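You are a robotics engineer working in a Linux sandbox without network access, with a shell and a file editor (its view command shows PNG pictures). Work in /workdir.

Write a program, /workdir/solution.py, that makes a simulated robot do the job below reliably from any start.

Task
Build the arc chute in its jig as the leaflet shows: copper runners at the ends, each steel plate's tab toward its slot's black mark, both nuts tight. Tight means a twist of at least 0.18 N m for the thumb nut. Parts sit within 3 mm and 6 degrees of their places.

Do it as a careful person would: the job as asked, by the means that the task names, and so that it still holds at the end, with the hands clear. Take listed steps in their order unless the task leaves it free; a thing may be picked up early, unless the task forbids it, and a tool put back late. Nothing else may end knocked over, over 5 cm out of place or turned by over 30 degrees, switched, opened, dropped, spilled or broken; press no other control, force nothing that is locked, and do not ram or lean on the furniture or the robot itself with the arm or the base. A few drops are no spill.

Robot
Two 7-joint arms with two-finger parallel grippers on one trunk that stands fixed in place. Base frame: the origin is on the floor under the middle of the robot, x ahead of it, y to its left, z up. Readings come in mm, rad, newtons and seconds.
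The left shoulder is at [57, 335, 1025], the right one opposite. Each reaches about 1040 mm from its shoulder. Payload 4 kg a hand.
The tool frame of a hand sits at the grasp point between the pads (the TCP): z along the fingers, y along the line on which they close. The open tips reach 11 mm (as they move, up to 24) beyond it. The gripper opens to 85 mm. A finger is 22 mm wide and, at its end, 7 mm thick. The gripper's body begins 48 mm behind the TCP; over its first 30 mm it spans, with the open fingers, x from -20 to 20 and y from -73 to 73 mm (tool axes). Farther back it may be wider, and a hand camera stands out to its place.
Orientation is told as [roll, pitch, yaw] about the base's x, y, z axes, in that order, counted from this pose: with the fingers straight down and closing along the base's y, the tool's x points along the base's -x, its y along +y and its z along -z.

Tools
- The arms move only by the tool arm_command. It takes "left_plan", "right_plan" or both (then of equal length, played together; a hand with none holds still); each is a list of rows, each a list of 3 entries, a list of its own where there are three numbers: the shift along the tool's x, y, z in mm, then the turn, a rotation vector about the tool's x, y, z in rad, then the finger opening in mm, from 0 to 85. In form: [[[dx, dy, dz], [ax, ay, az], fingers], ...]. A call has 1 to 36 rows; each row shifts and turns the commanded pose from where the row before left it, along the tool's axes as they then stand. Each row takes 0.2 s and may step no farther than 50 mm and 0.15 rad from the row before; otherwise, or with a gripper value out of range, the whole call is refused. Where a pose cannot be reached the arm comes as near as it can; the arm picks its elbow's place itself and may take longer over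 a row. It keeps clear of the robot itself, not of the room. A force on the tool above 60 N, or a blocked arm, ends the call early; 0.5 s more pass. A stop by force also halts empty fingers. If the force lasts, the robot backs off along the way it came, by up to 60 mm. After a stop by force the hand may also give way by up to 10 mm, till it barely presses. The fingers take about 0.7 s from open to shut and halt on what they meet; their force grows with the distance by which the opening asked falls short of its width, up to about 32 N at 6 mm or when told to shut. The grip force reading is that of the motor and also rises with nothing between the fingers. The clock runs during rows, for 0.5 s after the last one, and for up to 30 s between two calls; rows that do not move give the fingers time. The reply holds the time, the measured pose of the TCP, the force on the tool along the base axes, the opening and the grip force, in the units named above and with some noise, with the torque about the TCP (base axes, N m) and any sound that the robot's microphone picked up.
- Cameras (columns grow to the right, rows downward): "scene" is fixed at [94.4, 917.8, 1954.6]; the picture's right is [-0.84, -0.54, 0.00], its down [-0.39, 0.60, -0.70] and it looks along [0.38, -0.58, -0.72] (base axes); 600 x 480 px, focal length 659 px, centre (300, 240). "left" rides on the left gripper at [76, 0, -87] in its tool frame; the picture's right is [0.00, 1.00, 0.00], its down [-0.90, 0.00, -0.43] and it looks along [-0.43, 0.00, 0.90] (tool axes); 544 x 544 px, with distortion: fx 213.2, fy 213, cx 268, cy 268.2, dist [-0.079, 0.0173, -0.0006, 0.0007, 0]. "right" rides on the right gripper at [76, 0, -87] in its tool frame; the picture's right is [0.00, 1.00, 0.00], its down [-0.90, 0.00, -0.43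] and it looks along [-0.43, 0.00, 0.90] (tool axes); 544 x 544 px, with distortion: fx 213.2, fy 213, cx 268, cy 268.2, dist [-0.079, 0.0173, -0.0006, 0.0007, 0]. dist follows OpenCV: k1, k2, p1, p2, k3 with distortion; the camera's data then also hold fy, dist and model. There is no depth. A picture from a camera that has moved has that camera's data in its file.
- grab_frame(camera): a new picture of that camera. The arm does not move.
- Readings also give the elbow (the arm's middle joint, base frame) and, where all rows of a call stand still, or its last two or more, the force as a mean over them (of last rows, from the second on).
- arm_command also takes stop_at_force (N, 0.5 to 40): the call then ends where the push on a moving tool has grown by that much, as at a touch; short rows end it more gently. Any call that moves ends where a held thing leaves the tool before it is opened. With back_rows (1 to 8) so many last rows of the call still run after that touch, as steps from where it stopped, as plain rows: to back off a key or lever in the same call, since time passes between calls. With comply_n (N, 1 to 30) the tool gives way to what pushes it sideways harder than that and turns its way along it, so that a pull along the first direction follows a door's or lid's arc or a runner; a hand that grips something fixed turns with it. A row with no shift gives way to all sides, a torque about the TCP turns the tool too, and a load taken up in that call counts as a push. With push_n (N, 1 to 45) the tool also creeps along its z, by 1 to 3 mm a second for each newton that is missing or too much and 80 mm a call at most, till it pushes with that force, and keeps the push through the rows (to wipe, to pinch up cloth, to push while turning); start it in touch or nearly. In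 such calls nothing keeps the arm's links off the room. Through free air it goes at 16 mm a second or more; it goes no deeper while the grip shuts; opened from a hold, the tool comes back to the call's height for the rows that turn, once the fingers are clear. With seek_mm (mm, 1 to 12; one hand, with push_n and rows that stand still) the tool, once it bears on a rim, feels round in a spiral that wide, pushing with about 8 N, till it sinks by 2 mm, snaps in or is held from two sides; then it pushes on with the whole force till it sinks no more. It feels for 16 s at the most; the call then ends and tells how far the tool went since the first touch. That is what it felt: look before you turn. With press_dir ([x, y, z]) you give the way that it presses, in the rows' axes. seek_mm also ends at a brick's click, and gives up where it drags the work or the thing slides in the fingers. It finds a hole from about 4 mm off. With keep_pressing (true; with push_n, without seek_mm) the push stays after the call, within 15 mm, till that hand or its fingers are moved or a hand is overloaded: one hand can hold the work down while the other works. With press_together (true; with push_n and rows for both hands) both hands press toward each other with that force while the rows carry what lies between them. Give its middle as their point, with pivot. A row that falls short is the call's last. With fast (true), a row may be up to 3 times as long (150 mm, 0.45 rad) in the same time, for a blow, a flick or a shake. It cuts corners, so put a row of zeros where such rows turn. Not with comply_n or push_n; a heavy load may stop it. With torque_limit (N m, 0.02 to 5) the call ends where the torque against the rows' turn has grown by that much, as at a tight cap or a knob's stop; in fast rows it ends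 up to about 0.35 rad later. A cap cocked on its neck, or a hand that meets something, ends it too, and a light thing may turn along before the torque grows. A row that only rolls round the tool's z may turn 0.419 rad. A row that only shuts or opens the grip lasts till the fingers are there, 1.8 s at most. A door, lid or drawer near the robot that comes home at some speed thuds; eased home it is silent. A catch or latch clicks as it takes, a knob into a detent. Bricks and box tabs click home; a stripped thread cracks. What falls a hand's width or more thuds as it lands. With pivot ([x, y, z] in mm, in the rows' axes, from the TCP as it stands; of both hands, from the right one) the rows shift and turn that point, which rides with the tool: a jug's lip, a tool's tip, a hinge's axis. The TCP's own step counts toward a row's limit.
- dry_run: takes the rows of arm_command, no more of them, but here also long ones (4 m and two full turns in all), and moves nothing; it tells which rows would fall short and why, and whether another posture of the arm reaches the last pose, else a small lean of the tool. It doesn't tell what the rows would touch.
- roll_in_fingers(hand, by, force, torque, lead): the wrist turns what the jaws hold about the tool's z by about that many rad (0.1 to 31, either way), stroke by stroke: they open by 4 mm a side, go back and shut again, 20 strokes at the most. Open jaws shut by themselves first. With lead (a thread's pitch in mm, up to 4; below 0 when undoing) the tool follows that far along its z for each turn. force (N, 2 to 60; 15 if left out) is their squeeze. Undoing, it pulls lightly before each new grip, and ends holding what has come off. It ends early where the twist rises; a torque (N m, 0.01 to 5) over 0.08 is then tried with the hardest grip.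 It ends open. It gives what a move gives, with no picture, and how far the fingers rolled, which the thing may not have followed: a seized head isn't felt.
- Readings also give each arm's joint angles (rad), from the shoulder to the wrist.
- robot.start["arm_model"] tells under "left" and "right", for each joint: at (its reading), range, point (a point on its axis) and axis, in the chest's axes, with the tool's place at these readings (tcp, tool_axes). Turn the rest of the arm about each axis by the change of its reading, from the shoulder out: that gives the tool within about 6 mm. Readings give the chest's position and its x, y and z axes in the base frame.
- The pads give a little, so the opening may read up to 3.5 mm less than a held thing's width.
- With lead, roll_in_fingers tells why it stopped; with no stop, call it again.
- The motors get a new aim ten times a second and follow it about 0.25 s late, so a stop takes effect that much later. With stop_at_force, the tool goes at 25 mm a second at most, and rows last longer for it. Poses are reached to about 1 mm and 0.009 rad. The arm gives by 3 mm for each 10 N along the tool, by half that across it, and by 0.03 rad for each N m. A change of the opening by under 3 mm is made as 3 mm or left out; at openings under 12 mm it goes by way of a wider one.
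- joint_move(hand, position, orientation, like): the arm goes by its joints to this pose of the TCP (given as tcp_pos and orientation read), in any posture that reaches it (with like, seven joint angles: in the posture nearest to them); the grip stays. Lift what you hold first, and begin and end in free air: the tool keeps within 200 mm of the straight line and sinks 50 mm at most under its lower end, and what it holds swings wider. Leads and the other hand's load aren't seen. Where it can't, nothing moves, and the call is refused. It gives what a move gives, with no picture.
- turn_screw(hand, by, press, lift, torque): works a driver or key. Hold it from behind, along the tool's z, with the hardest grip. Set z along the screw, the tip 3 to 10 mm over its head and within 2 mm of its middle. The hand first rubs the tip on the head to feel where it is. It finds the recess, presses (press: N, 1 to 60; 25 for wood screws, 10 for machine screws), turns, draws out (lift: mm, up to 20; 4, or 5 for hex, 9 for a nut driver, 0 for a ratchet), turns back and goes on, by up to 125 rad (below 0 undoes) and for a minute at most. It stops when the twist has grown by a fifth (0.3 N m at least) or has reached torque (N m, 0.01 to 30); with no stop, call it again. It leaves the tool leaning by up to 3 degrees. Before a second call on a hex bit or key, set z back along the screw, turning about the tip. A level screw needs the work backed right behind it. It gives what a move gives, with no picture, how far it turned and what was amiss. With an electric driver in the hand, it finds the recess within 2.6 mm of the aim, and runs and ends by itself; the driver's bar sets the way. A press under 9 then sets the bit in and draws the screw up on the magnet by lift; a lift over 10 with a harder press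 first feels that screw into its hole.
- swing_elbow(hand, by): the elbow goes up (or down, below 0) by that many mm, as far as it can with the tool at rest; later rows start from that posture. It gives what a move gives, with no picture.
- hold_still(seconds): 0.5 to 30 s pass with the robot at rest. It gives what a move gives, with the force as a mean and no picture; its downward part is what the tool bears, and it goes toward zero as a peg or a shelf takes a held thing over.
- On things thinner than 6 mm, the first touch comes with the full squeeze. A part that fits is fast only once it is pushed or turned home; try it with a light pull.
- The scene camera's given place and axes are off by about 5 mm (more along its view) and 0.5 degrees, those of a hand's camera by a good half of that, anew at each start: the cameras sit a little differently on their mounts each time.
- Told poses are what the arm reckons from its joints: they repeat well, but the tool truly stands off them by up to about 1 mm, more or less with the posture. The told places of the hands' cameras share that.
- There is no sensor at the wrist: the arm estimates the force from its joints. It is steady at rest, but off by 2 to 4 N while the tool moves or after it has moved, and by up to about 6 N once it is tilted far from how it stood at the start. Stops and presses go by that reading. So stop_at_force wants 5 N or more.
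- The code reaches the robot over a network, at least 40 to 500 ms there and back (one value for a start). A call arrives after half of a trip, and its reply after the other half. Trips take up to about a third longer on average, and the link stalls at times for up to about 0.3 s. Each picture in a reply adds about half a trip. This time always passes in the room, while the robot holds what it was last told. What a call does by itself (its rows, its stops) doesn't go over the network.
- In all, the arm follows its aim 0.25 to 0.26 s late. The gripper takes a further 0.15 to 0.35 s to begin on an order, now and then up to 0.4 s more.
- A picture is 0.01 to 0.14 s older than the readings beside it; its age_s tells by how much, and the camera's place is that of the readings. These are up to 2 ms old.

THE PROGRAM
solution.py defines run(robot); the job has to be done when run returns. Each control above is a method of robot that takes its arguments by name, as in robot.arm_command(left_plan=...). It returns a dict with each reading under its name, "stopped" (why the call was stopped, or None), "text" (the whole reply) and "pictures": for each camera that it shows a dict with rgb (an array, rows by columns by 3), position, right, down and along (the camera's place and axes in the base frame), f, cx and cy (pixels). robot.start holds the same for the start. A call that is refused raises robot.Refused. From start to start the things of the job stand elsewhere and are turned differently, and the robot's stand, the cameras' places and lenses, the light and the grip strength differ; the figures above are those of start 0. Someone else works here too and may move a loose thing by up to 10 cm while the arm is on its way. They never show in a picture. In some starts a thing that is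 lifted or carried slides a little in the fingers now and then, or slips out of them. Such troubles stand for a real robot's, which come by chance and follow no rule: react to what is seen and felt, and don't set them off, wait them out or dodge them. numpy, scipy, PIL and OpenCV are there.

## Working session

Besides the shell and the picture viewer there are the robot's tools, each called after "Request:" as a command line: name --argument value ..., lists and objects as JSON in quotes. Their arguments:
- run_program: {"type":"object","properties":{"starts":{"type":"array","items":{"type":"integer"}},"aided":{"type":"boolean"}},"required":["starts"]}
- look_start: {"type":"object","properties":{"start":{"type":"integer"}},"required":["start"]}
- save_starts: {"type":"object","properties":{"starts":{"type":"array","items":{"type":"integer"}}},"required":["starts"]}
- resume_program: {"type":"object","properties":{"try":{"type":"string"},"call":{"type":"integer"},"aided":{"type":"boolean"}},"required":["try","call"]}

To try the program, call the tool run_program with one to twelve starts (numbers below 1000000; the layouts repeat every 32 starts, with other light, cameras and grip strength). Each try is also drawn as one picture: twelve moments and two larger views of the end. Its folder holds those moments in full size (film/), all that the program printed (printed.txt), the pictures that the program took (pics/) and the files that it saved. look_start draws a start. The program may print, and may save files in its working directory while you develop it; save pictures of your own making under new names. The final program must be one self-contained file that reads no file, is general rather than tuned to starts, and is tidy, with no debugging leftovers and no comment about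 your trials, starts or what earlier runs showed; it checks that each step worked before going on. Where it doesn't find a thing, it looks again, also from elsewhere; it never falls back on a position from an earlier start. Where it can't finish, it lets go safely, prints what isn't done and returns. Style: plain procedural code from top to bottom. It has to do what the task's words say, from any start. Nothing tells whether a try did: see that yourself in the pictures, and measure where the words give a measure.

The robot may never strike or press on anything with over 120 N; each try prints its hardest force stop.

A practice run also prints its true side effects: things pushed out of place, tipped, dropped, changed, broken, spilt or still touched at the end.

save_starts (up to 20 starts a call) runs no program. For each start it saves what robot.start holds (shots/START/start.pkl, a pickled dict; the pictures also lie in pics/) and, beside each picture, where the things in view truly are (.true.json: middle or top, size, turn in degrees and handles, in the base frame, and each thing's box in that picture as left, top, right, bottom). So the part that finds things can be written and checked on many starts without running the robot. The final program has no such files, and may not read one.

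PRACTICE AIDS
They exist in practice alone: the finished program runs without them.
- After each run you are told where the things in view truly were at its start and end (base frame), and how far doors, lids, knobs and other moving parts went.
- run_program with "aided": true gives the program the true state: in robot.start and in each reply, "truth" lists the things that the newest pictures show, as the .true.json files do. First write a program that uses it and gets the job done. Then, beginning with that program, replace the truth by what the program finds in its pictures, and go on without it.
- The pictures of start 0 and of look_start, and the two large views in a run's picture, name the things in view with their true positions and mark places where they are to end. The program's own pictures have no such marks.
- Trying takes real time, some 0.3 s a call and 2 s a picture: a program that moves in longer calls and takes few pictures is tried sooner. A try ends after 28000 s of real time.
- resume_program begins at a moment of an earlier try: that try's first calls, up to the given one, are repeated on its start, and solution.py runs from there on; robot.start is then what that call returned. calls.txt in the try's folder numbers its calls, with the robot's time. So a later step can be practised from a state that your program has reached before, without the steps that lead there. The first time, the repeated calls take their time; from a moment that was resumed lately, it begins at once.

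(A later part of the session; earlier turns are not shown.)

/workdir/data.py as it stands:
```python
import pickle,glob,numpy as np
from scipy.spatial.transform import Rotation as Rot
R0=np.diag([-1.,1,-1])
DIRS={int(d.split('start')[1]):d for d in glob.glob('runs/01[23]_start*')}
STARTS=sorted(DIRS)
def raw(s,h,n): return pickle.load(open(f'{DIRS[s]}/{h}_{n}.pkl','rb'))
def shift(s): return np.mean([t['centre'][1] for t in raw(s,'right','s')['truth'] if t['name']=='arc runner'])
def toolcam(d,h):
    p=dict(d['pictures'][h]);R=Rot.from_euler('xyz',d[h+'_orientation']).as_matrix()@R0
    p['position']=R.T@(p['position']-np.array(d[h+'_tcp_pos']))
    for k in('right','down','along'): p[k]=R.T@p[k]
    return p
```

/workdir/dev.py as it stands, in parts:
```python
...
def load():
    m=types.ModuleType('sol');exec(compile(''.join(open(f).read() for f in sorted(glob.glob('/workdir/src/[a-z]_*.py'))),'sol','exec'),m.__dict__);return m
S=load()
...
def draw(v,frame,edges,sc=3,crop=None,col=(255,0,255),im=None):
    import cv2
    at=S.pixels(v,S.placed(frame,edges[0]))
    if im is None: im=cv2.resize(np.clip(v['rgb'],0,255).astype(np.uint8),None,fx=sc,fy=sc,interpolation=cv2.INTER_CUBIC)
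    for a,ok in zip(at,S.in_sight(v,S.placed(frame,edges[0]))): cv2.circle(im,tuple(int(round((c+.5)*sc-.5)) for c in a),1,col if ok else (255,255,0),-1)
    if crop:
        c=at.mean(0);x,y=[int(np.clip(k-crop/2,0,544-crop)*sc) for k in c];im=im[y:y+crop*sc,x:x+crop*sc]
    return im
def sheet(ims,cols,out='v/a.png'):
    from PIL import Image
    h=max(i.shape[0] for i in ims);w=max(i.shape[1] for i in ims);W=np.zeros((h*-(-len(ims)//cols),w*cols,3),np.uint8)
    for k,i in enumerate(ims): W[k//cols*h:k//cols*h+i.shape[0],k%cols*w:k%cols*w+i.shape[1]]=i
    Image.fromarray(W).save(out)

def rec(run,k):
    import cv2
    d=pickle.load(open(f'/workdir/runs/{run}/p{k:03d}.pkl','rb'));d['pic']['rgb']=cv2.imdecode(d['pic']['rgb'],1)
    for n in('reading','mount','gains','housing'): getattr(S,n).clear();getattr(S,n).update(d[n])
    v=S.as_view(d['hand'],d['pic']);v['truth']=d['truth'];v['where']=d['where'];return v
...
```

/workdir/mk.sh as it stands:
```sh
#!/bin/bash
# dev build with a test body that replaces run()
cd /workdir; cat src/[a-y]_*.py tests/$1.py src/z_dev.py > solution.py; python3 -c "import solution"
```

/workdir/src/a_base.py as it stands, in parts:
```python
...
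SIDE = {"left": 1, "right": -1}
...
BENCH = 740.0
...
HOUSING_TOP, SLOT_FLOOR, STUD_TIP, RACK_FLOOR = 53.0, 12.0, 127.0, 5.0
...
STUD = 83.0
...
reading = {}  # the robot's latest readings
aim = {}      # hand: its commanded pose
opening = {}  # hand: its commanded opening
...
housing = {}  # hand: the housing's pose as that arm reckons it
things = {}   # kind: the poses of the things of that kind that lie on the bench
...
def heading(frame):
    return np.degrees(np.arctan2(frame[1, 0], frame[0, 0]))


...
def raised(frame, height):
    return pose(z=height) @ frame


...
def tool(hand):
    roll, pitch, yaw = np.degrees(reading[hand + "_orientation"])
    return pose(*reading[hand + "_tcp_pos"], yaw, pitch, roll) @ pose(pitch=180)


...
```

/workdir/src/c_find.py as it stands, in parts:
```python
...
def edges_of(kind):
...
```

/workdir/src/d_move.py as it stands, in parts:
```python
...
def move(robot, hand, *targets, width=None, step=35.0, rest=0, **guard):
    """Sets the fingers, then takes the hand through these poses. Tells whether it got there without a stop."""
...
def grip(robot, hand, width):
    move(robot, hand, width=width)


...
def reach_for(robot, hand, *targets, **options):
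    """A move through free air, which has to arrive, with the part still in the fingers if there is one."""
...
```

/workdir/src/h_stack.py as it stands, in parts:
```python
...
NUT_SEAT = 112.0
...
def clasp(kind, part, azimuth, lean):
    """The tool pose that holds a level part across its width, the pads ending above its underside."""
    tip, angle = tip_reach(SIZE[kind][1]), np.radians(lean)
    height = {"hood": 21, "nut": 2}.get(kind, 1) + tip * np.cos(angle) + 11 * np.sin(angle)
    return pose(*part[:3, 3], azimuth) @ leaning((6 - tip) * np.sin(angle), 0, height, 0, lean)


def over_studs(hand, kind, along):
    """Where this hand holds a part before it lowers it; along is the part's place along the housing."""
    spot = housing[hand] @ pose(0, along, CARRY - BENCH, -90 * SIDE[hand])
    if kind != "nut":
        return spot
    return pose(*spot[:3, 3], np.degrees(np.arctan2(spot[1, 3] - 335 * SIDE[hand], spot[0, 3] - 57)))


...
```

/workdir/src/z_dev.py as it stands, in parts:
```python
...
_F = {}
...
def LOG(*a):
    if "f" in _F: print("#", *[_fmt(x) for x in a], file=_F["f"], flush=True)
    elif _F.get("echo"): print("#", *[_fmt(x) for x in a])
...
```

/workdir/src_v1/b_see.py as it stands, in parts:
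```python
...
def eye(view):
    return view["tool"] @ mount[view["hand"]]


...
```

```bash
cd /workdir; cat src/h_stack.py src/y_run.py src/z_dev.py; cat rep.py dev.py; ls tests runs
```

```text
# ---------------------------------------------------------------- hood, filter and grille

SEAT = {"hood": 53.0, "filter": 92.0, "grille": 100.0}  # heights of the seated parts' undersides
NUT_SEAT = 112.0
LOOSE = ("hood", "filter", "grille", "nut", "leaflet")


def clasp(kind, part, azimuth, lean):
    """The tool pose that holds a level part across its width, the pads ending above its underside."""
    tip, angle = tip_reach(SIZE[kind][1]), np.radians(lean)
    height = {"hood": 21, "nut": 2}.get(kind, 1) + tip * np.cos(angle) + 11 * np.sin(angle)
    return pose(*part[:3, 3], azimuth) @ leaning((6 - tip) * np.sin(angle), 0, height, 0, lean)


def over_studs(hand, kind, along):
    """Where this hand holds a part before it lowers it; along is the part's place along the housing."""
    spot = housing[hand] @ pose(0, along, CARRY - BENCH, -90 * SIDE[hand])
    if kind != "nut":
        return spot
    return pose(*spot[:3, 3], np.degrees(np.arctan2(spot[1, 3] - 335 * SIDE[hand], spot[0, 3] - 57)))


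def plan_grip(kind, part, along):
    """The best way to grip a part, and whether it can go from there straight to its place; None if there is none."""
    if kind == "nut":
        ways = itertools.product(SIDE, range(-180, 180, 10), range(20, 56, 5), [0], [0])
    else:
        ways = itertools.product(SIDE, (0, 180), range(20, 56, 5), (0, 10, -10, 20, -20), (0, 25, -25, 50, -50))
    best, least, boxes = None, np.inf, obstacles(part)
    for hand, turn, lean, skew, offset in ways:
        hold = clasp(kind, part @ pose(offset), heading(part) + turn + skew, lean)
        target = over_studs(hand, kind, along)
        direct = abs(skew) + abs(offset) == 0 and lean < 50 and reachable(hand, clasp(kind, target, heading(target), lean))
        cost = 0.3 * abs(lean - 34) + abs(skew) + 0.3 * abs(offset) + 30 * (not direct) + norm(stretch(hand, hold)) / 100
        if cost > least or not reachable(hand, hold) or not reachable(hand, raised(hold, CARRY - BENCH)):
            continue
        span = SIZE[kind][1] / np.cos(np.radians(skew)) + 22 * np.tan(np.radians(abs(skew)))
        for margin in (11, 7, 4):
            width = min(span + 2 * margin, 85)
            points = np.vstack([placed(raised(hold, up), hand_points(width)) for up in (0, 20, 50, 100)])
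            total = cost + 0.3 * (11 - margin) + 5 * max(7 - clearance(points, boxes), 0)
            if total < least:
                least, best = total, dict(hand=hand, turn=turn + skew, lean=lean, offset=offset, width=width, direct=direct)
    LOG("plan", kind, part, least, best)  #dev
    return best


def free_place(hand, kind, held, along):
    """A pose on the bare bench where this hand can lay a part so that it can be gripped well."""
    length, width, _ = SIZE[kind]
    footprint = [(x, y, 0) for x in np.linspace(-length, length, 9) / 2 for y in (-width / 2, 0, width / 2)]
    places = [pose(x, y, BENCH, yaw * SIDE[hand])
              for x in range(540, 800, 20) for y in range(-560, 561, 20) for yaw in (-90, -60, -30, 0)]
    room = bare_bench(np.array([placed(place, footprint) for place in places])).min(axis=1)
    for place in sorted(itertools.compress(places, room > 20), key=lambda place: abs(place[1, 3] - housing[hand][1, 3])):
        hold = place @ inv(held)
        if reachable(hand, raised(hold, CARRY - BENCH)) and clearance(placed(hold, hand_points(85)), obstacles()) > 8:
            plan = plan_grip(kind, place, along)
            if plan and plan["direct"]:
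                return place
    raise Unfinished(f"there is no free place on the bench for the {kind}")


def lay_down(robot, hand, kind, held, place):
    travel(robot, hand, raised(place, 25) @ inv(held), CARRY + norm(held[:3, 3]))
    move(robot, hand, raised(place, -2) @ inv(held), step=3, stop_at_force=8)
    grip(robot, hand, SIZE[kind][1] + 14)
    reach_for(robot, hand, raised(aim[hand], 60))


def take(robot, kind, along):
    """Picks up a part of this kind, first moving it if it lies awkwardly. Returns the hand and the part's pose in it."""
    for _ in range(8):
        survey(robot, *LOOSE)
        if not things[kind]:
            continue
        part = max(things[kind], key=lambda frame: along * frame[1, 3])
        plan = plan_grip(kind, part, along)
        if plan is None:
            raise Unfinished(f"the {kind} lies out of reach")
        hand = plan["hand"]

        def hold_on(frame):
            return clasp(kind, frame @ pose(plan["offset"]), heading(frame) + plan["turn"], plan["lean"])

        travel(robot, hand, raised(hold_on(part), 115), width=85, rest=1)
        part = refine(look(robot, hand), edges_of(kind), part)
        if part is None:
            continue
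        reach_for(robot, hand, raised(hold_on(part), 45), width=plan["width"], step=20)
        if not move(robot, hand, hold_on(part), step=5, stop_at_force=8):
            continue
        grip(robot, hand, 0)
        if abs(reading[hand + "_width"] + 1 - SIZE[kind][1]) > 3.5:
            grip(robot, hand, plan["width"])
            continue
        square = wrapped(plan["turn"], 180) * (kind != "nut")
        held = inv(tool(hand)) @ pose(*(part @ pose(plan["offset"]))[:3, 3], heading(hold_on(part)))
        held = held @ pose(-plan["offset"] * np.cos(np.radians(plan["turn"] - square)))
        things[kind] = []
        reach_for(robot, hand, raised(aim[hand], 30), step=10)
        if plan["direct"]:
            return hand, held
        lay_down(robot, hand, kind, held, free_place(hand, kind, held, along))
    raise Unfinished(f"the {kind} could not be found or picked up")


def thread(robot, hand, kind, held, along):
    """Feeds the held part on to the studs. Returns its pose in the hand and its pose over the studs."""
    spot = over_studs(hand, kind, along)
    travel(robot, hand, spot @ inv(held), CARRY + norm(held[:3, 3]), rest=1)
    for miss in (0, 0, 1.2, 1.2j, -1.2, -1.2j, 2 + 2j, 2 - 2j, -2 - 2j, -2 + 2j):
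        measured = measure_held(look(robot, hand), hand, held, edges_of(kind))
        held = held if measured is None else measured
        above = spot @ pose(miss.real, miss.imag)
        reach_for(robot, hand, raised(above, -4) @ inv(held), raised(above, -9) @ inv(held), step=4)
        move(robot, hand, raised(above, -26) @ inv(held), step=1.5, stop_at_force=6)
        check_hold(hand)
        LOG("entered", kind, miss, tool(hand) @ held)  #dev
        if (tool(hand) @ held)[2, 3] < BENCH + STUD_TIP - 4:
            return held, above
        reach_for(robot, hand, spot @ inv(held), step=10, rest=1)
    raise Unfinished(f"the {kind} would not go over the studs")


def stack(robot, kind):
    """Sets the hood, the filter or the grille on the studs."""
    for _ in range(4):
        try:
            hand, held = take(robot, kind, 0)
            held, above = thread(robot, hand, kind, held, 0)
        except Lost:
            LOG("LOST", kind)  #dev
            continue
        seat = raised(above, BENCH + SEAT[kind] - above[2, 3])
        move(robot, hand, raised(seat, 0.5) @ inv(held), step=4, stop_at_force=12)
        LOG("down", kind, tool(hand) @ held)  #dev
        grip(robot, hand, 72)
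        reach_for(robot, hand, raised(aim[hand], 80), step=20, rest=1)
        refine(look(robot, hand), edges_of(kind), seat, (4, 2))
        return
    raise Unfinished(f"the {kind} kept slipping from the fingers")


# ---------------------------------------------------------------- thumb nuts

def start_nut(robot, screwing):
    """Sets a nut on the stud on this hand's side."""
    along = STUD * SIDE[screwing]
    for _ in range(4):
        try:
            hand, held = take(robot, "nut", along)
            thread(robot, hand, "nut", held, along)
        except Lost:
            LOG("LOST", "nut")  #dev
            continue
        grip(robot, hand, 40)
        reach_for(robot, hand, raised(aim[hand], 50), step=20)
        look(robot, hand)  #dev
        return
    raise Unfinished("a nut kept slipping from the fingers")


def tighten(robot, hand):
    """Runs a nut down stroke by stroke until the wrist is wound up by its twist."""
    park(robot, OTHER[hand])
    spot = over_studs(hand, "nut", STUD * SIDE[hand])
    turns = heading(spot) + np.linspace(60, -60, 17)
    lean = next(lean for lean in range(20, 50, 3) if all(reachable(hand, clasp("nut", spot, turn, lean)) for turn in turns))
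    height, tight = BENCH + STUD_TIP - 7, 0
    travel(robot, hand, raised(clasp("nut", spot, turns[0], lean), 15), width=40)
    reach_for(robot, hand, clasp("nut", raised(spot, height - spot[2, 3]), turns[0], lean), step=6)

    def twist():
        values = []
        for _ in range(6):
            reading.update(robot.hold_still(seconds=0.5))
            values.append([reading[hand + "_wrist_torque"][2], np.radians(heading(tool(hand))) / 0.03])
        return np.mean(values, axis=0), np.std(values, axis=0)

    for stroke in range(30):
        nut = raised(spot, height - spot[2, 3])
        move(robot, hand, *(clasp("nut", raised(nut, -0.02 * k), turn, lean) for k, turn in enumerate(turns[1:])), width=0)
        check_hold(hand)
        if stroke in (3, 10, 27, 28, 29):
            wound, sd = twist()
            force = reading[hand + "_finger_force"]
            grip(robot, hand, 38)
            LOG("stroke", stroke, lean, wound - twist()[0], sd, force)
        height = max(height - 1 / 3, BENCH + NUT_SEAT)
        nut = raised(spot, height - spot[2, 3])
        reach_for(robot, hand, *(clasp("nut", nut, turn, lean) for turn in turns[-2::-1]), width=38)
    reach_for(robot, hand, raised(aim[hand], 50), step=20)
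    look(robot, hand)


# ---------------------------------------------------------------- the job

def prepare(robot):
    """Finds the things, calibrates both cameras, and reads the slots' marks and the racks."""
    reading.update(robot.start)
    for hand, side in SIDE.items():
        reading.update(robot.joint_move(hand=hand, position=[510, 270 * side, BENCH + 340],
                                        orientation=[0, np.radians(25), np.pi], like=[0.1, 0.4, 0, 1.4, 0, 0.9, 0]))
        aim[hand], opening[hand] = tool(hand), 85
    survey(robot, *SIZE)
    if not things["jig"] or len(things["rack"]) < 2:
        raise Unfinished("the jig and its racks were not found")
    racks = []
    for (hand, side), wide in zip(SIDE.items(), surveyed):
        rack = max(things["rack"], key=lambda frame: side * frame[1, 3])
        close = []
        for spot, width in (((-35, 0, 165, 0, 35), 85), ((-10, 20 * side, 165, -90 * side, 35), 85),
                            ((-25, 170 * side, 155, -90 * side, 57), 30)):
            travel(robot, hand, things["jig"][0] @ leaning(*spot), width=width, rest=1)
            close.append(look(robot, hand))
        housing[hand] = calibrate(close + [wide], things["jig"][0])
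        marks = read_marks(close[1], housing[hand])
        travel(robot, hand, rack @ leaning(-30, 150 * side, 165, 0, 30), width=85, rest=1)
        view = look(robot, hand)
        rack = refine(view, rack_edges(side), rack)
        plates.extend(read_rack(view, rack))
        racks.append(rack)
        LOG("stock", hand, rack, housing[hand], [tab for _, tab in plates])  #dev
    things.update(rack=racks, jig=[housing["left"]])
    return marks


def run(robot):
    try:
        fit_plates(robot, prepare(robot))
        for kind in SEAT:
            stack(robot, kind)
        for hand in SIDE:
            start_nut(robot, hand)
        for hand in SIDE:
            tighten(robot, hand)
        survey(robot)
    except Unfinished as trouble:
        print("Not done:", trouble)
        LOG("UNFINISHED", trouble)  #dev


import pickle as _pk, traceback as _tb
_F = {}
def _fmt(a):
    if isinstance(a, np.ndarray) and a.shape == (4, 4):
        return "<%.1f %.1f %.1f | %.1f %.1f %.1f>" % (*a[:3, 3], *Rotation.from_matrix(a[:3, :3]).as_euler("ZYX", degrees=True))
    if isinstance(a, (float, np.floating)): return "%.2f" % a
    if isinstance(a, (list, tuple, np.ndarray)): return "[" + " ".join(_fmt(x) for x in a) + "]"
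    return str(a)
def LOG(*a):
    if "f" in _F: print("#", *[_fmt(x) for x in a], file=_F["f"], flush=True)
    elif _F.get("echo"): print("#", *[_fmt(x) for x in a])
class _Rec:
    def __init__(s, robot): s.r = robot; s.start = robot.start; s.Refused = robot.Refused; s.n = 0; s.k = 0
    def __getattr__(s, name):
        def call(**k):
            fake = False
            if name == "arm_command" and _F.get("drop") is not None:
                key = "left_plan" if "left_plan" in k else "right_plan"; rows = k[key]
                if rows[-1][2] == 0 and reading[key[:-5] + "_width"] < 4 and "stop_at_force" not in k:
                    for i, row in enumerate(rows):
                        _F["drop"] -= norm(row[0])
                        if _F["drop"] < 0:
                            rows = (rows + [[[0, 0, 0], [0, 0, 0], 0.0]] * 4)[:i + 4]
                            k[key] = rows[:i] + [[a, b, 5.5] for a, b, _ in rows[i:]] + [[[0, 0, 0], [0, 0, 0], 0.0]] * 3
                            _F["drop"] = None; LOG("SABOTAGE"); fake = True; break
            r = getattr(s.r, name)(**k); s.n += 1
            if fake: r["stopped"] = "the held thing left the tool (dev)"
            st = [f.name for f in _tb.extract_stack()[:-1]]; st = st[st.index("run") + 2:] if "run" in st else st
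            st = ">".join(x for x in st if x not in ("move", "look", "<listcomp>"))
            if name == "grab_frame":
                h = k["camera"]; p = dict(r["pictures"][h]); p["rgb"] = cv2.imencode(".png", p["rgb"])[1]
                _pk.dump(dict(pic=p, hand=h, truth=r.get("truth"), reading={a: b for a, b in reading.items() if a not in ("pictures", "truth", "arm_model")},
                              mount=dict(mount), gains=dict(gains), housing=dict(housing), where=st), open(f"p{s.k:03d}.pkl", "wb"))
                print(s.n, f"PIC p{s.k:03d}", h, st, file=_F["f"], flush=True); s.k += 1
            else:
                h = k.get("hand") or ("left" if "left_plan" in k else "right")
                if h + "_tcp_pos" in r and name != "hold_still":
                    o = np.degrees(r[h + "_orientation"]); T = pose(*r[h + "_tcp_pos"], o[2], o[1], o[0]) @ pose(pitch=180)
                    print(s.n, "t%.0f" % r["clock"], h[0], st, _fmt(T), "w", r[h + "_width"], "F", r[h + "_ft_force"], "Tz", r[h + "_wrist_torque"][2], r.get("heard") or "", "STOP " + r["stopped"][:90] if r["stopped"] else "", file=_F["f"], flush=True)
            return r
        return call
_run = run
def run(robot):
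    _F["f"] = open("log.txt", "w")
    try: _run(_Rec(robot))
    except Exception: print(_tb.format_exc()[-100:]); LOG(_tb.format_exc())
import sys,glob,re,pickle
for d in sorted(glob.glob(f'/workdir/runs/{sys.argv[1]}_start*'),key=lambda d:int(d.split('start')[1])):
    L=open(d+'/log.txt').read().split('\n');out=[];last=''
    for l in L:
        if l[:1].isdigit() and 'PIC' not in l: last=l
        short=lambda l:re.sub(r' F \[.*?STOP.*?\): ',' STOP ',l).replace('fit_plates>','').replace('>reach_for','')[:125]
        if 'STOP' in l and not re.search(r'turn_plate <.*force on|start_nut>thread <.*force on',l): out.append(short(l))
        m=re.match(r'# measure \[.*?\] \S+ \[(.*?)\] (\S+)',l)
        if m and (max(abs(float(x)) for x in m.group(1).split())>3 or float(m.group(2))<.6): out.append(f'{last.split()[0]} {last.split()[3].split(">")[1]} slid [{m.group(1)}] {m.group(2)}')
        if re.match(r'# (UNFIN|Traceback|NOTE)|\w+Error',l): out.append(last.split()[0]+' '+l[:200])
        if l.startswith('# stand') and abs(float(l.split()[-1][:-1]))>2: out.append(last.split()[0]+' '+l)
        if l.startswith('# entered') and l.split()[3]!='0': out.append(l)
        if l.startswith('# plan') and 'False' in l: out.append(re.sub(r"np\.\w+|[{}'():]",'',l))
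        if l.startswith('# refine') and (float(l.split()[-1])<.52): out.append(l)
    print('==',d.split('/')[-1],last.split()[:2],' '.join(re.findall(r'stroke \d+ \d+ \[(\S+ \S+)\]','\n'.join(L))).replace('0.','.') if 's' in sys.argv[2:] else '')
    for o in out: print('  ',o)
import glob,types,sys
import data
from data import *
def load():
    m=types.ModuleType('sol');exec(compile(''.join(open(f).read() for f in sorted(glob.glob('/workdir/src/[a-z]_*.py'))),'sol','exec'),m.__dict__);return m
S=load()
np.set_printoptions(precision=2,suppress=True,linewidth=200)
def view(d,h=None):
    h=h or list(d['pictures'])[0]
    S.reading.update({k:v for k,v in d.items() if k!='pictures'});return S.as_view(h,d['pictures'][h])
def views(s):
    S.mount.clear();S.gains.clear()
    return {h:{n:view(raw(s,h,n),h) for n in('s','r','j0','j1','w')} for h in('left','right')}
def draw(v,frame,edges,sc=3,crop=None,col=(255,0,255),im=None):
    import cv2
    at=S.pixels(v,S.placed(frame,edges[0]))
    if im is None: im=cv2.resize(np.clip(v['rgb'],0,255).astype(np.uint8),None,fx=sc,fy=sc,interpolation=cv2.INTER_CUBIC)
    for a,ok in zip(at,S.in_sight(v,S.placed(frame,edges[0]))): cv2.circle(im,tuple(int(round((c+.5)*sc-.5)) for c in a),1,col if ok else (255,255,0),-1)
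    if crop:
        c=at.mean(0);x,y=[int(np.clip(k-crop/2,0,544-crop)*sc) for k in c];im=im[y:y+crop*sc,x:x+crop*sc]
    return im
def sheet(ims,cols,out='v/a.png'):
    from PIL import Image
    h=max(i.shape[0] for i in ims);w=max(i.shape[1] for i in ims);W=np.zeros((h*-(-len(ims)//cols),w*cols,3),np.uint8)
    for k,i in enumerate(ims): W[k//cols*h:k//cols*h+i.shape[0],k%cols*w:k%cols*w+i.shape[1]]=i
    Image.fromarray(W).save(out)

def rec(run,k):
    import cv2
    d=pickle.load(open(f'/workdir/runs/{run}/p{k:03d}.pkl','rb'));d['pic']['rgb']=cv2.imdecode(d['pic']['rgb'],1)
    for n in('reading','mount','gains','housing'): getattr(S,n).clear();getattr(S,n).update(d[n])
    v=S.as_view(d['hand'],d['pic']);v['truth']=d['truth'];v['where']=d['where'];return v
def img(v): return np.clip(v['rgb'],0,255).astype(np.uint8)
S._F['echo']=1
runs:
003_start0
004_start0
005_start0
006_start0
007_start0
008_start0
009_start0
010_start0
011_start0
012_start0
012_start1
012_start10
012_start11
012_start2
012_start3
012_start4
012_start5
012_start6
012_start7
012_start8
012_start9
013_start12
013_start16
013_start17
013_start18
013_start19
013_start20
013_start24
013_start26
013_start27
013_start28
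013_start29
013_start30
014_start0
014_start17
015_start17
016_start0
017_start1
017_start12
017_start17
017_start19
017_start2
017_start20
017_start26
017_start29
017_start30
017_start5
017_start8
017_start9
018_start12
018_start8
019_start1
019_start10
019_start12
019_start16
019_start19
019_start2
019_start26
019_start27
019_start29
019_start3
019_start5
019_start8
020_start10
021_start1
021_start12
021_start16
021_start2
021_start26
021_start27
021_start8

tests:
drops.py
edge.py
```

```bash
cd /workdir; python3 rep.py 019 s | cut -c1-220 | head -90; grep -n "stroke\|tighten" runs/017_start8/log.txt | tail -22 | cut -c1-200; ls runs/017_start8 | head -20
```

```text
== 019_start1 ['49', 't122'] 
   49 # Traceback (most recent call last):
== 019_start2 ['90', 't215'] 
   90 # Traceback (most recent call last):
== 019_start3 ['79', 't178'] 
   63 t150 l insert_plate <728.7 34.9 873.5 | 0.2 -29.9 180.0> w 2.5 STOP the force on the tool changed by as much as was asked;
   64 carry_plate slid [-0.72 -1.73 -4.23] 0.82
   79 # Traceback (most recent call last):
== 019_start5 ['53', 't134'] 
   53 # Traceback (most recent call last):
== 019_start8 ['71', 't190'] 
   71 # Traceback (most recent call last):
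== 019_start10 ['31', 't81'] 
   31 # Traceback (most recent call last):
== 019_start12 ['81', 't198'] 
   76 t189 l take_plate <755.3 229.8 842.0 | 0.1 -30.2 -179.8> w 14.7 STOP the force on the tool changed by as much as was asked
   81 # Traceback (most recent call last):
== 019_start16 ['32', 't84'] 
   32 # Traceback (most recent call last):
== 019_start19 ['43', 't102'] 
   43 # Traceback (most recent call last):
== 019_start26 ['57', 't138'] 
   57 # Traceback (most recent call last):
== 019_start27 ['31', 't87'] 
   31 # Traceback (most recent call last):
== 019_start29 ['138', 't325'] 
   74 t183 l insert_plate <709.2 35.9 850.2 | -179.5 30.5 -179.6> w 2.5 STOP the force on the tool changed by as much as was ask
   81 t198 l take_plate <754.5 281.3 842.7 | 0.0 -30.2 -179.6> w 14.1 STOP the force on the tool changed by as much as was asked
   98 t236 l take_plate <754.7 302.6 842.7 | -0.0 -30.1 -179.9> w 14.1 STOP the force on the tool changed by as much as was aske
   120 t292 r take_plate <754.7 -212.8 841.7 | 0.2 -30.2 179.9> w 14.1 STOP the force on the tool changed by as much as was aske
   138 # Traceback (most recent call last):
615:573 t1510 r tighten <718.9 -79.5 880.1 | -39.2 -20.4 -179.9> w 26.7 F [1.9, 0.7, 2.8] Tz -0.15  
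616:574 t1515 r tighten>reach_for <723.8 -89.3 881.3 | 80.4 -20.1 180.0> w 38.0 F [5.1, 0.1, 2.8] Tz 0.18  
617:575 t1517 r tighten>reach_for <723.0 -88.3 878.9 | 80.7 -19.8 -179.8> w 38.0 F [3.6, 1.2, 2.0] Tz 0.23  
618:576 t1521 r tighten <719.0 -79.1 880.4 | -39.1 -20.0 179.7> w 26.7 F [2.8, -0.7, 2.9] Tz -0.08  
619:577 t1526 r tighten>reach_for <722.3 -89.8 879.7 | 80.6 -20.4 -180.0> w 38.0 F [3.2, 2.6, 1.1] Tz 0.07  
620:578 t1528 r tighten>reach_for <724.0 -89.1 879.2 | 80.5 -19.9 -179.8> w 38.0 F [3.3, 2.6, 1.3] Tz 0.06  
621:579 t1533 r tighten <718.0 -78.5 879.4 | -38.8 -20.1 179.9> w 26.7 F [1.5, -3.6, 3.2] Tz 0.19  
622:586 t1542 r tighten>grip <718.1 -78.5 879.4 | -39.0 -20.1 179.9> w 38.0 F [2.0, -2.4, 3.2] Tz -0.01  
623:# stroke 27 20 [0.01 0.06] [0.07 0.02] 22.70
624:593 t1555 r tighten>reach_for <723.0 -88.9 880.5 | 80.6 -20.1 179.9> w 38.0 F [4.4, 1.3, 0.1] Tz 0.23  
625:594 t1560 r tighten <718.8 -79.1 880.3 | -39.1 -20.1 179.8> w 26.7 F [1.9, 1.0, 2.6] Tz -0.21  
626:601 t1570 r tighten>grip <719.0 -79.2 878.9 | -39.1 -20.2 179.8> w 38.0 F [2.8, 0.7, 4.1] Tz -0.07  
627:# stroke 28 20 [-0.11 0.00] [0.05 0.00] 23.10
628:608 t1582 r tighten>reach_for <722.8 -90.0 880.0 | 80.5 -20.3 180.0> w 38.0 F [1.9, 2.1, 3.5] Tz 0.26  
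629:609 t1583 r tighten>reach_for <723.0 -88.8 879.7 | 80.4 -20.2 -179.9> w 38.0 F [4.6, 2.0, 2.4] Tz 0.3  
630:610 t1588 r tighten <718.5 -79.1 879.6 | -38.9 -20.0 179.9> w 26.7 F [1.9, -1.1, 3.6] Tz 0.0  
631:617 t1597 r tighten>grip <718.6 -78.7 879.8 | -39.0 -20.2 179.8> w 38.0 F [3.0, 0.6, 2.7] Tz -0.18  
632:# stroke 29 20 [0.08 0.00] [0.02 0.00] 23.10
633:624 t1610 r tighten>reach_for <723.4 -89.2 880.6 | 80.3 -20.3 180.0> w 38.0 F [3.3, 0.2, 2.6] Tz 0.12  
634:625 t1612 r tighten>reach_for <723.2 -90.0 929.0 | 80.3 -20.2 180.0> w 38.0 F [4.9, 1.5, 5.5] Tz 0.24  
635:626 t1613 r tighten>reach_for <723.0 -88.2 929.7 | 80.3 -20.2 180.0> w 38.0 F [3.8, 1.7, 1.6] Tz 0.21  
636:627 PIC p070 right tighten
calls.txt
film
film.png
log.txt
p000.pkl
p001.pkl
p002.pkl
p003.pkl
p004.pkl
p005.pkl
p006.pkl
p007.pkl
p008.pkl
p009.pkl
p010.pkl
p011.pkl
p012.pkl
p013.pkl
p014.pkl
p015.pkl
```

```bash
cd /workdir; grep -n "tighten\|stroke" runs/017_start8/log.txt | cut -c1-150 | awk 'NR<8 || /stroke/ || /PIC/ || /travel/' | head -40; sed -n '1,3p;520,524p' runs/017_start8/calls.txt | cut -c1-200; cat tests/edge.py | head -30; cat runs/017_start8/printed.txt | head
```

```text
451:332 t805 r tighten>park>travel>reach_for <510.1 -270.7 1080.6 | -0.1 -24.9 179.9> w 84.8 F [4.1, 0.3, 1.6] Tz -0.1  
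452:333 t810 l tighten>travel>reach_for <721.2 80.3 923.4 | 39.4 -20.2 179.9> w 40.3 F [1.5, 0.9, -0.7] Tz 0.01  
453:334 t812 l tighten>reach_for <720.1 80.0 887.0 | 39.4 -19.7 179.9> w 40.3 F [2.4, 2.3, -1.0] Tz 0.0  
454:335 t816 l tighten <723.8 88.8 886.9 | -81.0 -20.2 -179.9> w 26.1 F [1.8, -3.0, -1.6] Tz 0.08  
455:336 t821 l tighten>reach_for <719.4 79.8 888.1 | 39.3 -19.8 -179.6> w 38.3 F [2.4, 1.4, -1.2] Tz -0.04  
456:337 t826 l tighten <723.7 89.5 888.1 | -80.5 -20.2 180.0> w 26.1 F [2.1, -3.3, -1.0] Tz 0.09  
457:338 t831 l tighten>reach_for <719.2 80.1 887.7 | 39.6 -20.3 -179.9> w 38.3 F [1.8, 0.9, -1.8] Tz -0.06  
463:# stroke 3 20 [-0.01 0.00] [0.01 0.00] 22.90
482:# stroke 10 20 [-0.08 0.07] [0.00 0.00] 23.10
530:# stroke 27 20 [0.12 0.31] [0.01 0.02] 22.50
534:# stroke 28 20 [0.21 0.00] [0.04 0.00] 22.60
538:# stroke 29 20 [0.10 0.00] [0.02 0.00] 22.60
541:477 PIC p069 left tighten
542:478 t1206 l tighten>park>travel>reach_for <510.5 270.8 1078.9 | 0.1 -25.1 179.9> w 85.1 F [2.3, 1.5, -1.8] Tz -0.04  
543:479 t1212 r tighten>travel>reach_for <723.2 -87.6 922.9 | 80.7 -20.1 -179.6> w 40.3 F [0.9, -0.1, 1.3] Tz -0.02  
556:# stroke 3 20 [0.32 -0.14] [0.00 0.02] 22.90
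576:# stroke 10 20 [0.02 0.00] [0.01 0.00] 22.50
623:# stroke 27 20 [0.01 0.06] [0.07 0.02] 22.70
627:# stroke 28 20 [-0.11 0.00] [0.05 0.00] 23.10
632:# stroke 29 20 [0.08 0.00] [0.02 0.00] 23.10
636:627 PIC p070 right tighten
1 6.9 s joint_move
2 15.7 s joint_move
3 17.3 s arm_command
520 1333.2 s arm_command
521 1337.8 s arm_command
522 1339.2 s hold_still
523 1340.5 s hold_still
524 1341.9 s hold_still

def truth_flat(robot, hand, near):
    r = robot.grab_frame(camera=hand)
    ts = [t for t in r["truth"] if t["size"][0] == 2 and t["tilt"] > 30]
    t = min(ts, key=lambda t: norm(np.array(t["centre"][:2]) - near[:2]))
    LOG("truth", t)
    return t

def run(robot):
    stock, marks, views = prepare(robot)
    hand, other = "left", "right"
    side = 1
    park(robot, other)
    places = np.array([(x, y, BENCH) for x in range(560, 680, 10) for y in range(-100, 500, 10)])
    place = places[np.argmax(bare_bench(views, places))]
    LOG("place", place, bare_bench(views, places).max())
    for n, (slot, tab) in enumerate(stock[hand][1:5]):
        try:
            held = take_plate(robot, hand, slot, tab)
            stand = pose(*(place + [0, 35, 0]), 0, 0, 15)
            travel(robot, hand, raised(stand, 20) @ inv(held), PLATE_HANG)
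            reach_for(robot, hand, raised(stand, 1) @ inv(held))
            grip(robot, hand, 50)
            reach_for(robot, hand, raised(aim[hand], 60))
            travel(robot, hand, leaning(place[0] - 20, place[1], BENCH + 150, 0, 25), width=85)
            t = truth_flat(robot, hand, place)
            c = np.array(t["centre"], float)
            if n == 2:
                p = leaning(c[0], c[1], BENCH + 2 + tip_reach(14), -90, 0)
                travel(robot, hand, raised(p, 10), width=14)
```

```bash
cd /workdir; sed -n '574,616p' runs/017_start8/log.txt | cut -c1-130
```

```text
521 t1338 r tighten <719.6 -79.8 883.1 | -39.5 -20.0 179.9> w 26.1 F [5.0, -0.3, 2.1] Tz -0.18  
528 t1347 r tighten>grip <718.9 -78.8 884.5 | -39.3 -20.2 179.8> w 38.3 F [2.6, -0.1, 1.2] Tz -0.19  
# stroke 10 20 [0.02 0.00] [0.01 0.00] 22.50
535 t1359 r tighten>reach_for <722.6 -89.2 884.8 | 80.8 -20.0 -179.6> w 38.3 F [4.2, 0.1, 0.8] Tz 0.18  
536 t1364 r tighten <719.3 -79.5 883.5 | -39.3 -20.3 180.0> w 26.1 F [4.8, -0.8, 1.9] Tz -0.34  
537 t1369 r tighten>reach_for <722.1 -88.9 883.4 | 80.7 -20.0 180.0> w 38.3 F [3.5, 2.5, 2.7] Tz 0.14  
538 t1374 r tighten <719.4 -79.8 882.7 | -39.5 -20.1 -179.9> w 26.1 F [6.5, -1.1, 0.1] Tz -0.23  
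539 t1378 r tighten>reach_for <722.0 -89.1 884.4 | 80.7 -20.5 -179.8> w 38.3 F [4.5, 0.1, 2.2] Tz 0.15  
540 t1379 r tighten>reach_for <723.3 -89.2 884.5 | 80.6 -19.7 180.0> w 38.3 F [4.1, 1.0, 2.7] Tz 0.21  
541 t1384 r tighten <719.6 -80.1 882.9 | -39.2 -19.9 180.0> w 26.1 F [6.0, -4.3, 1.8] Tz -0.25  
542 t1389 r tighten>reach_for <722.2 -88.1 883.4 | 80.9 -20.1 179.8> w 38.3 F [2.9, 3.4, 3.4] Tz 0.09  
543 t1394 r tighten <719.7 -80.4 882.9 | -39.4 -20.3 -179.9> w 26.1 F [6.5, 0.2, 2.5] Tz -0.23  
544 t1399 r tighten>reach_for <721.0 -88.0 883.3 | 80.8 -20.1 -179.7> w 38.3 F [2.8, 1.9, 4.0] Tz -0.03  
545 t1400 r tighten>reach_for <723.0 -88.5 883.4 | 80.7 -20.0 -179.7> w 38.3 F [3.8, 1.3, 1.7] Tz 0.19  
546 t1405 r tighten <720.1 -80.1 881.7 | -39.7 -20.3 179.7> w 26.1 F [8.1, -3.3, 0.8] Tz -0.28  
547 t1410 r tighten>reach_for <721.6 -88.1 882.2 | 81.0 -20.3 179.9> w 38.3 F [1.9, 0.3, 3.0] Tz 0.03  
548 t1411 r tighten>reach_for <723.7 -88.7 882.6 | 80.8 -19.8 -179.8> w 38.3 F [3.8, 1.8, 3.0] Tz 0.21  
549 t1416 r tighten <719.9 -80.1 881.7 | -39.7 -20.4 -179.9> w 26.1 F [6.0, -2.5, 1.2] Tz -0.07  
550 t1420 r tighten>reach_for <721.7 -88.4 883.3 | 80.7 -20.3 -179.9> w 38.3 F [2.2, 2.3, 1.1] Tz 0.05  
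551 t1422 r tighten>reach_for <722.7 -88.4 882.5 | 80.5 -19.8 -179.7> w 38.3 F [5.1, 2.4, 1.8] Tz 0.19  
552 t1426 r tighten <720.0 -80.3 881.6 | -39.2 -20.2 -179.9> w 26.1 F [5.0, -2.8, 3.0] Tz 0.21  
553 t1431 r tighten>reach_for <721.9 -88.9 882.0 | 80.8 -20.2 179.9> w 38.3 F [3.7, 2.3, 2.8] Tz 0.1  
554 t1432 r tighten>reach_for <722.9 -87.7 882.2 | 80.6 -19.7 -179.8> w 38.3 F [2.5, 2.3, 3.1] Tz 0.13  
555 t1437 r tighten <718.8 -79.2 882.4 | -39.2 -20.0 179.9> w 26.7 F [1.8, -0.7, 2.9] Tz -0.1  
556 t1442 r tighten>reach_for <722.1 -88.7 880.7 | 80.9 -20.2 179.8> w 38.0 F [4.1, 2.4, 3.6] Tz 0.15  
557 t1443 r tighten>reach_for <723.1 -89.8 881.9 | 80.7 -19.8 -179.9> w 38.0 F [3.4, 1.3, 0.6] Tz 0.05  
558 t1448 r tighten <718.8 -79.0 881.7 | -39.2 -20.1 -179.9> w 26.7 F [-0.3, -2.7, 2.3] Tz -0.15  
559 t1453 r tighten>reach_for <723.2 -89.5 882.3 | 80.5 -20.3 -179.9> w 38.0 F [4.1, 3.3, 1.6] Tz 0.0  
560 t1458 r tighten <719.3 -79.4 881.4 | -39.3 -20.1 179.8> w 26.7 F [1.4, -1.8, 1.8] Tz 0.02  
561 t1463 r tighten>reach_for <722.9 -88.7 880.5 | 80.6 -20.3 -179.8> w 38.0 F [3.6, 0.8, 4.0] Tz 0.29  
562 t1468 r tighten <718.5 -78.8 881.1 | -39.1 -20.0 180.0> w 26.7 F [1.7, -0.1, 1.2] Tz -0.12  
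563 t1472 r tighten>reach_for <721.6 -88.7 880.8 | 80.9 -20.0 179.8> w 38.0 F [4.0, 0.6, 2.8] Tz 0.0  
564 t1474 r tighten>reach_for <723.3 -89.1 880.3 | 80.7 -20.0 179.8> w 38.0 F [3.1, 0.0, 0.9] Tz 0.2  
565 t1479 r tighten <719.1 -79.1 880.7 | -38.9 -20.0 179.5> w 26.7 F [3.3, -0.5, 1.6] Tz -0.09  
566 t1483 r tighten>reach_for <722.2 -90.0 879.6 | 80.6 -20.5 -179.8> w 38.0 F [3.9, 2.7, 1.9] Tz 0.23  
567 t1485 r tighten>reach_for <722.7 -88.4 879.1 | 80.5 -19.7 180.0> w 38.0 F [4.8, 1.6, 3.3] Tz 0.13  
568 t1490 r tighten <718.7 -79.0 880.1 | -39.3 -20.1 179.9> w 26.7 F [2.2, -1.8, 2.1] Tz -0.14  
569 t1494 r tighten>reach_for <723.3 -88.5 880.0 | 80.8 -20.1 -179.9> w 38.0 F [3.5, -0.4, 2.2] Tz 0.24  
570 t1499 r tighten <718.4 -78.8 879.8 | -39.0 -20.1 179.9> w 26.7 F [2.4, 1.5, 1.7] Tz -0.01  
571 t1504 r tighten>reach_for <722.3 -89.6 879.3 | 80.6 -20.1 180.0> w 38.0 F [2.2, 0.8, -0.6] Tz 0.04  
572 t1505 r tighten>reach_for <723.1 -89.2 879.9 | 80.5 -20.1 180.0> w 38.0 F [1.1, 0.4, 1.7] Tz 0.09  
573 t1510 r tighten <718.9 -79.5 880.1 | -39.2 -20.4 -179.9> w 26.7 F [1.9, 0.7, 2.8] Tz -0.15  
574 t1515 r tighten>reach_for <723.8 -89.3 881.3 | 80.4 -20.1 180.0> w 38.0 F [5.1, 0.1, 2.8] Tz 0.18  
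```

```bash
cd /workdir; cat > state.py <<'E'
import sys,pickle,numpy as np
d=pickle.load(open(f'/workdir/runs/{sys.argv[1]}/p{int(sys.argv[2]):03d}.pkl','rb'))
print("def restore(robot):\n    reading.update(robot.start)")
for n in('mount','gains','housing'):
    for h,v in d[n].items(): print(f"    {n}['{h}'] = np.array({np.round(np.array(v,float),6).tolist()})")
print("    for h in SIDE: aim[h], opening[h] = tool(h), (0 if reading[h+'_finger_force'] > 15 else min(85, round(reading[h+'_width'])))")
print("    things['jig'] = [housing['left']]")
E
python3 state.py 017_start8 69 > tests/tq.py; cat >> tests/tq.py <<'E'

def run(robot):
    restore(robot)
    hand = "right"
    spot = over_studs(hand, "nut", STUD * SIDE[hand])
    turns = heading(spot) + np.linspace(60, -60, 17)
    lean, height = 20, BENCH + STUD_TIP - 7
    def at(turn, h): return clasp("nut", raised(spot, h - spot[2, 3]), turn, lean)
    reach_for(robot, hand, at(turns[0], height), step=6)
    for stroke in range(50):
        limit = [0.1, 0.15, 0.2, 0.25, 0.3][stroke % 5] if stroke < 40 else [0.35, 0.4][stroke % 2]
        now = heading(tool(hand))
        back = [t for t in turns[::-1] if t > now]
        move(robot, hand, *(at(t, height) for t in back + [turns[0] + 4, turns[0] - 2]), width=38)
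        t0 = reading[hand + "_wrist_torque"][2]
        grip(robot, hand, 0)
        t1, w1 = reading[hand + "_wrist_torque"][2], reading[hand + "_width"]
        ok = move(robot, hand, *(at(turn, height - 0.02 * k) for k, turn in enumerate(turns[1:])), torque_limit=limit)
        got = turns[0] - 2 - heading(tool(hand))
        print(stroke, limit, ok, round(got), t0, t1, reading[hand + "_wrist_torque"][2], w1, reading[hand + "_width"], reading["stopped"] and stroke < 30 and reading["stopped"][:40] or "")
        if not ok and stroke < 24:
            move(robot, hand, *(at(turn, height - 0.3) for turn in turns if turn < heading(tool(hand))), at(turns[-1], height - 0.3))
        height = max(height - 1 / 3, BENCH + NUT_SEAT)
    LOG(reading["text"])
E
./mk.sh tq
```

```text
(no output)
```

Request:
resume_program --try "017_start8" --call 479

```text
start 8: the program ran to its end; ended at 1675 s after 163 calls; force stops 0; side effects: chute nut2 is still touched; picture: runs/022_start8/film.png
truly, at the start (base frame, mm): arc runner middle [750.0, 345.0, 784.0], turned -90.0 degrees; splitter plate middle [750.0, 323.0, 784.0], turned -90.0 degrees; splitter plate middle [750.0, 301.0, 784.0], turned -90.0 degrees; splitter plate middle [750.0, 281.0, 784.0], turned -90.0 degrees; splitter plate middle [750.0, 259.0, 784.0], turned -90.0 degrees; splitter plate middle [750.0, 237.0, 784.0], turned -90.0 degrees; splitter plate middle [750.0, 215.0, 784.0], turned -90.0 degrees; splitter plate middle [750.0, -213.0, 784.0], turned -90.0 degrees; splitter plate middle [750.0, -235.0, 784.0], turned -90.0 degrees; splitter plate middle [750.0, -257.0, 784.0], turned -90.0 degrees; splitter plate middle [750.0, -281.0, 784.0], turned -90.0 degrees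; splitter plate middle [750.0, -301.0, 784.0], turned -90.0 degrees; splitter plate middle [750.0, -325.0, 784.0], turned -90.0 degrees; arc runner middle [750.0, -345.0, 784.0], turned -90.0 degrees; chute hood middle [651.0, 320.0, 759.0], turned -72.0 degrees; flame filter middle [608.0, -430.0, 744.0], turned -52.0 degrees
truly, at the end (base frame, mm): splitter plate middle [724.0, -6.0, 791.0], turned 90.0 degrees; splitter plate middle [725.0, 14.0, 791.0], turned 90.0 degrees; splitter plate middle [725.0, 35.0, 791.0], turned 90.0 degrees; splitter plate middle [725.0, 54.0, 791.0], turned 90.0 degrees; chute hood middle [725.0, 0.0, 812.0], turned -90.0 degrees; flame filter middle [725.0, 0.0, 836.0], turned 90.0 degrees; vent grille middle [724.0, 0.0, 846.0], turned 90.0 degrees; thumb nut middle [725.0, 83.0, 860.0], turned -27.0 degrees; thumb nut middle [725.0, -83.0, 860.0], turned -135.0 degrees; chute housing middle [725.0, 0.0, 807.0], turned -90.0 degrees; leaflet middle [958.0, -28.0, 873.0], turned -78.0 degrees
0.24 -0.13 26.4 26.4 
6 0.15 True 118 0.15 0.12 -0.16 26.4 26.4 
7 0.2 False 23 0.2 -0.04 0.07 26.4 26.4 stopped in row 4 (right hand): the torqu
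8 0.25 True 118 0.11 0.18 -0.15 26.4 26.4 
9 0.3 True 118 0.21 0.11 -0.1 26.4 26.4 
10 0.1 True 118 0.15 0.2 -0.2 26.4 26.4 
11 0.15 True 118 0.07 0.19 -0.16 26.4 26.4 
12 0.2 True 118 0.15 0.07 -0.09 26.4 26.4 
13 0.25 False 73 0.24 0.01 0.03 26.4 26.4 stopped in row 11 (right hand): the torq
14 0.3 True 118 0.22 0.16 0.03 26.4 26.4 
15 0.1 True 118 0.08 0.19 -0.22 26.4 26.4 
16 0.15 False 118 0.07 0.09 -0.09 26.4 26.4 stopped in row 16 (right hand): the torq
17 0.2 False 4 0.13 -0.07 0.06 26.4 26.4 stopped in row 3 (right hand): the torqu
18 0.25 True 118 0.11 0.17 -0.01 26.4 26.7 
19 0.3 False 107 -0.04 0.05 -0.23 26.7 26.4 stopped in row 16 (right hand): the torq
20 0.1 False 16 0.12 0.14 0.13 26.7 26.4 stopped in row 4 (right hand): the torqu
21 0.15 False 46 0.18 0.2 -0.07 26.7 26.4 stopped in row 7 (right hand): the torqu
22 0.2 False 19 0.09 0.17 -0.02 26.7 26.4 stopped in row 5 (right hand): the torqu
23 0.25 False 4 0.13 -0.03 0.05 26.7 26.7 stopped in row 3 (right hand): the torqu
24 0.3 False 21 0.12 0.15 0.15 26.7 26.4 stopped in row 5 (right hand): the torqu
25 0.1 False 1 0.17 0.11 -0.03 26.7 26.7 stopped in row 2 (right hand): the torqu
26 0.15 False 2 0.06 0.08 0.1 26.7 26.7 stopped in row 2 (right hand): the torqu
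27 0.2 False 17 0.09 0.03 0.0 26.7 26.4 stopped in row 4 (right hand): the torqu
28 0.25 False 15 0.21 0.14 -0.01 26.7 26.1 stopped in row 3 (right hand): the torqu
29 0.3 False 17 0.23 0.07 0.15 26.7 26.4 stopped in row 4 (right hand): the torqu
30 0.1 False 2 0.04 -0.05 0.09 26.7 26.7 
31 0.15 False 1 0.19 -0.03 -0.11 26.7 26.7 
32 0.2 False 24 0.14 0.11 0.03 26.7 26.7 
33 0.25 False 19 0.19 0.09 0.01 26.7 26.4 
34 0.3 False 21 0.0 0.03 -0.03 26.7 26.4 
35 0.1 False 15 -0.11 0.13 -0.01 26.7 26.1 
36 0.15 False 0 0.11 0.16 -0.13 26.7 26.7 
37 0.2 False 17 0.18 0.21 0.1 26.7 26.4 
38 0.25 False 24 0.21 0.13 0.05 26.7 26.7 
39 0.3 False 15 0.06 0.09 -0.12 26.7 26.1 
40 0.35 True 118 0.18 0.15 -0.01 26.7 26.7 
41 0.4 False 29 0.09 0.02 -0.08 26.7 26.7 
42 0.35 False 19 0.09 0.14 -0.05 26.7 26.4 
43 0.4 False 26 0.1 0.05 0.12 26.7 26.7 
44 0.35 True 118 0.21 0.19 0.03 26.7 26.7 
45 0.4 False 20 0.09 0.02 0.11 26.7 26.4 
46 0.35 True 118 0.14 0.26 0.13 26.7 26.7 
47 0.4 True 118 0.2 0.3 0.04 26.7 26.7 
48 0.35 False 112 0.19 0.13 -0.2 26.7 26.4 
49 0.4 False 20 0.11 -0.01 -0.12 26.7 26.1
```

```bash
cd /workdir; head -7 runs/022_start8/printed.txt | cut -c1-80; grep -h "# stroke 29" runs/017*/log.txt | awk '{printf "%s ", $NF}'; echo; for d in runs/017_start*; do echo $d $(grep -A1 "PIC.*>thread" $d/log.txt | grep -v '^--' | paste - - | sed -E 's/^[0-9]+ PIC p([0-9]+) (l|r)\w+ (\w+)>thread\s+# measure \[[^]]*\] \S+ \[([^]]*)\] (\S+).*/\1\2[\4]\5/' | sed -E 's/(\.[0-9])[0-9]( |\])/\1\2/g'); done | cut -c1-330
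```

```text
0 0.1 False 20 0.08 0.07 0.12 26.4 26.4 stopped in row 4 (right hand): the torqu
1 0.15 False 38 0.13 0.1 0.19 26.4 26.4 stopped in row 6 (right hand): the torqu
2 0.2 True 118 0.08 0.17 -0.08 26.4 26.4 
3 0.25 True 118 0.23 0.11 -0.02 26.4 26.4 
4 0.3 True 118 0.07 -0.07 -0.06 26.4 26.4 
5 0.1 True 118 0.25 0.24 -0.13 26.4 26.4 
6 0.15 True 118 0.15 0.12 -0.16 26.4 26.4 
36.40 36.90 22.50 22.90 37.70 38.00 37.50 37.80 22.60 23.10 35.30 35.20 
runs/017_start1 045l[0.1 0.1 -0.2]0.99 053r[1.5 -0.6 -0.0]0.90 058l[0.6 -0.0 0.1]0.94 063l[-0.2 -0.7 -0.0]0.79 068r[-0.2 -0.5 0.0]0.97
runs/017_start12 043l[2.4 -2.3 -0.0]0.59 044l[0.5 3.2 2.3]0.60 049r[0.0 0.1 -0.4]0.99 054r[0.8 -0.1 0.2]0.95 059l[0.4 -1.2 0.0]0.85 064r[-0.0 -0.0 -0.0]0.97
runs/017_start17
runs/017_start19 043l[0.4 0.2 -0.1]0.99 048r[1.0 0.3 -0.0]0.97 053l[-0.4 2.7 0.5]0.66 058l[0.1 -1.3 0.0]0.74 063r[0.5 -0.9 -0.0]0.74
runs/017_start2
runs/017_start20 047l[1.1 0.2 -0.2]0.98 052r[1.0 1.9 0.9]0.80 057r[-0.0 0.7 0.2]0.32 062l[-0.1 0.1 7.9]0.71 063l[-0.0 1.5 -1.9]0.67 064l[0.0 -0.6 0.1]0.64 065l[0.0 -0.1 0.0]0.58 066l[-0.0 -0.1 -0.0]0.58 067l[0.0 -0.1 -0.0]0.58 068l[0.0 -0.0 -0.0]0.55 069l[0.0 0.1 -0.0]0.64 070l[-0.0 1.0 0.1]0.64 075r[0.1 -1.3 -0.0]0.72
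runs/017_start26 043l[-2.4 2.2 -0.5]0.62 048r[0.8 0.1 -0.0]0.99 062l[-2.4 3.6 0.1]0.57 063l[0.5 -0.1 0.4]0.56 064l[0.3 -0.1 0.3]0.57 065l[-0.9 0.3 -0.3]0.56 066l[0.1 -0.0 0.1]0.56 067l[4.2 -7.4 -1.0]0.48 072l[-0.0 -1.3 1.9]0.68 073l[0.3 1.1 5.8]0.71 074l[0.4 4.0 12.8]0.76 075l[0.4 -1.3 -13.7]0.61 076l[0.2 -0.4 2.1]0.64 077l[0.1 
runs/017_start29 047l[-1.0 -5.5 -1.6]0.45 052r[-0.4 0.2 -0.8]0.98 057r[2.1 -2.6 -0.0]0.52 062l[-0.3 0.1 -0.0]0.94 067r[0.5 -0.3 -1.8]0.82
runs/017_start30 047l[0.1 -1.6 0.0]1.00 052r[1.7 -3.8 2.1]0.88
runs/017_start5
runs/017_start8 043l[-3.0 2.2 -1.5]0.62 044l[5.2 -2.5 3.3]0.48 045l[-3.5 1.6 -0.5]0.61 046l[-2.2 0.8 -1.3]0.62 047l[2.5 -1.1 0.5]0.60 052r[-1.6 -1.6 -1.4]0.83 057l[1.5 -1.8 0.1]0.66 062l[0.0 -0.7 -0.0]0.69 067r[-0.8 -1.1 0.0]0.76
runs/017_start9 043l[0.0 -0.0 -0.2]0.99 048r[0.5 0.1 -0.5]1.00 053r[0.9 1.0 0.9]0.83 058l[-0.1 -0.9 0.0]0.88 063r[0.1 -0.4 -0.0]0.97
```

```bash
cd /workdir; cat > t2.py <<'E'
from dev import *
import cv2
S._F['echo']=0
ims=[]
for run,k,kind in [('017_start8',43,'hood'),('017_start29',47,'hood'),('017_start12',43,'hood'),('017_start20',57,'grille'),('017_start26',62,'grille'),('017_start29',57,'grille')]:
    v=rec(run,k);h=v['hand']
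    spot=S.over_studs(h,kind,0)
    im=None
    for e in S.edges_of(kind): im=draw(v,S.inv(S.eye(v))@spot,e,sc=1,im=im)
    ims.append(im[60:460])
sheet(ims,3)
E
python3 - < t2.py
```

```text
(no output)
```

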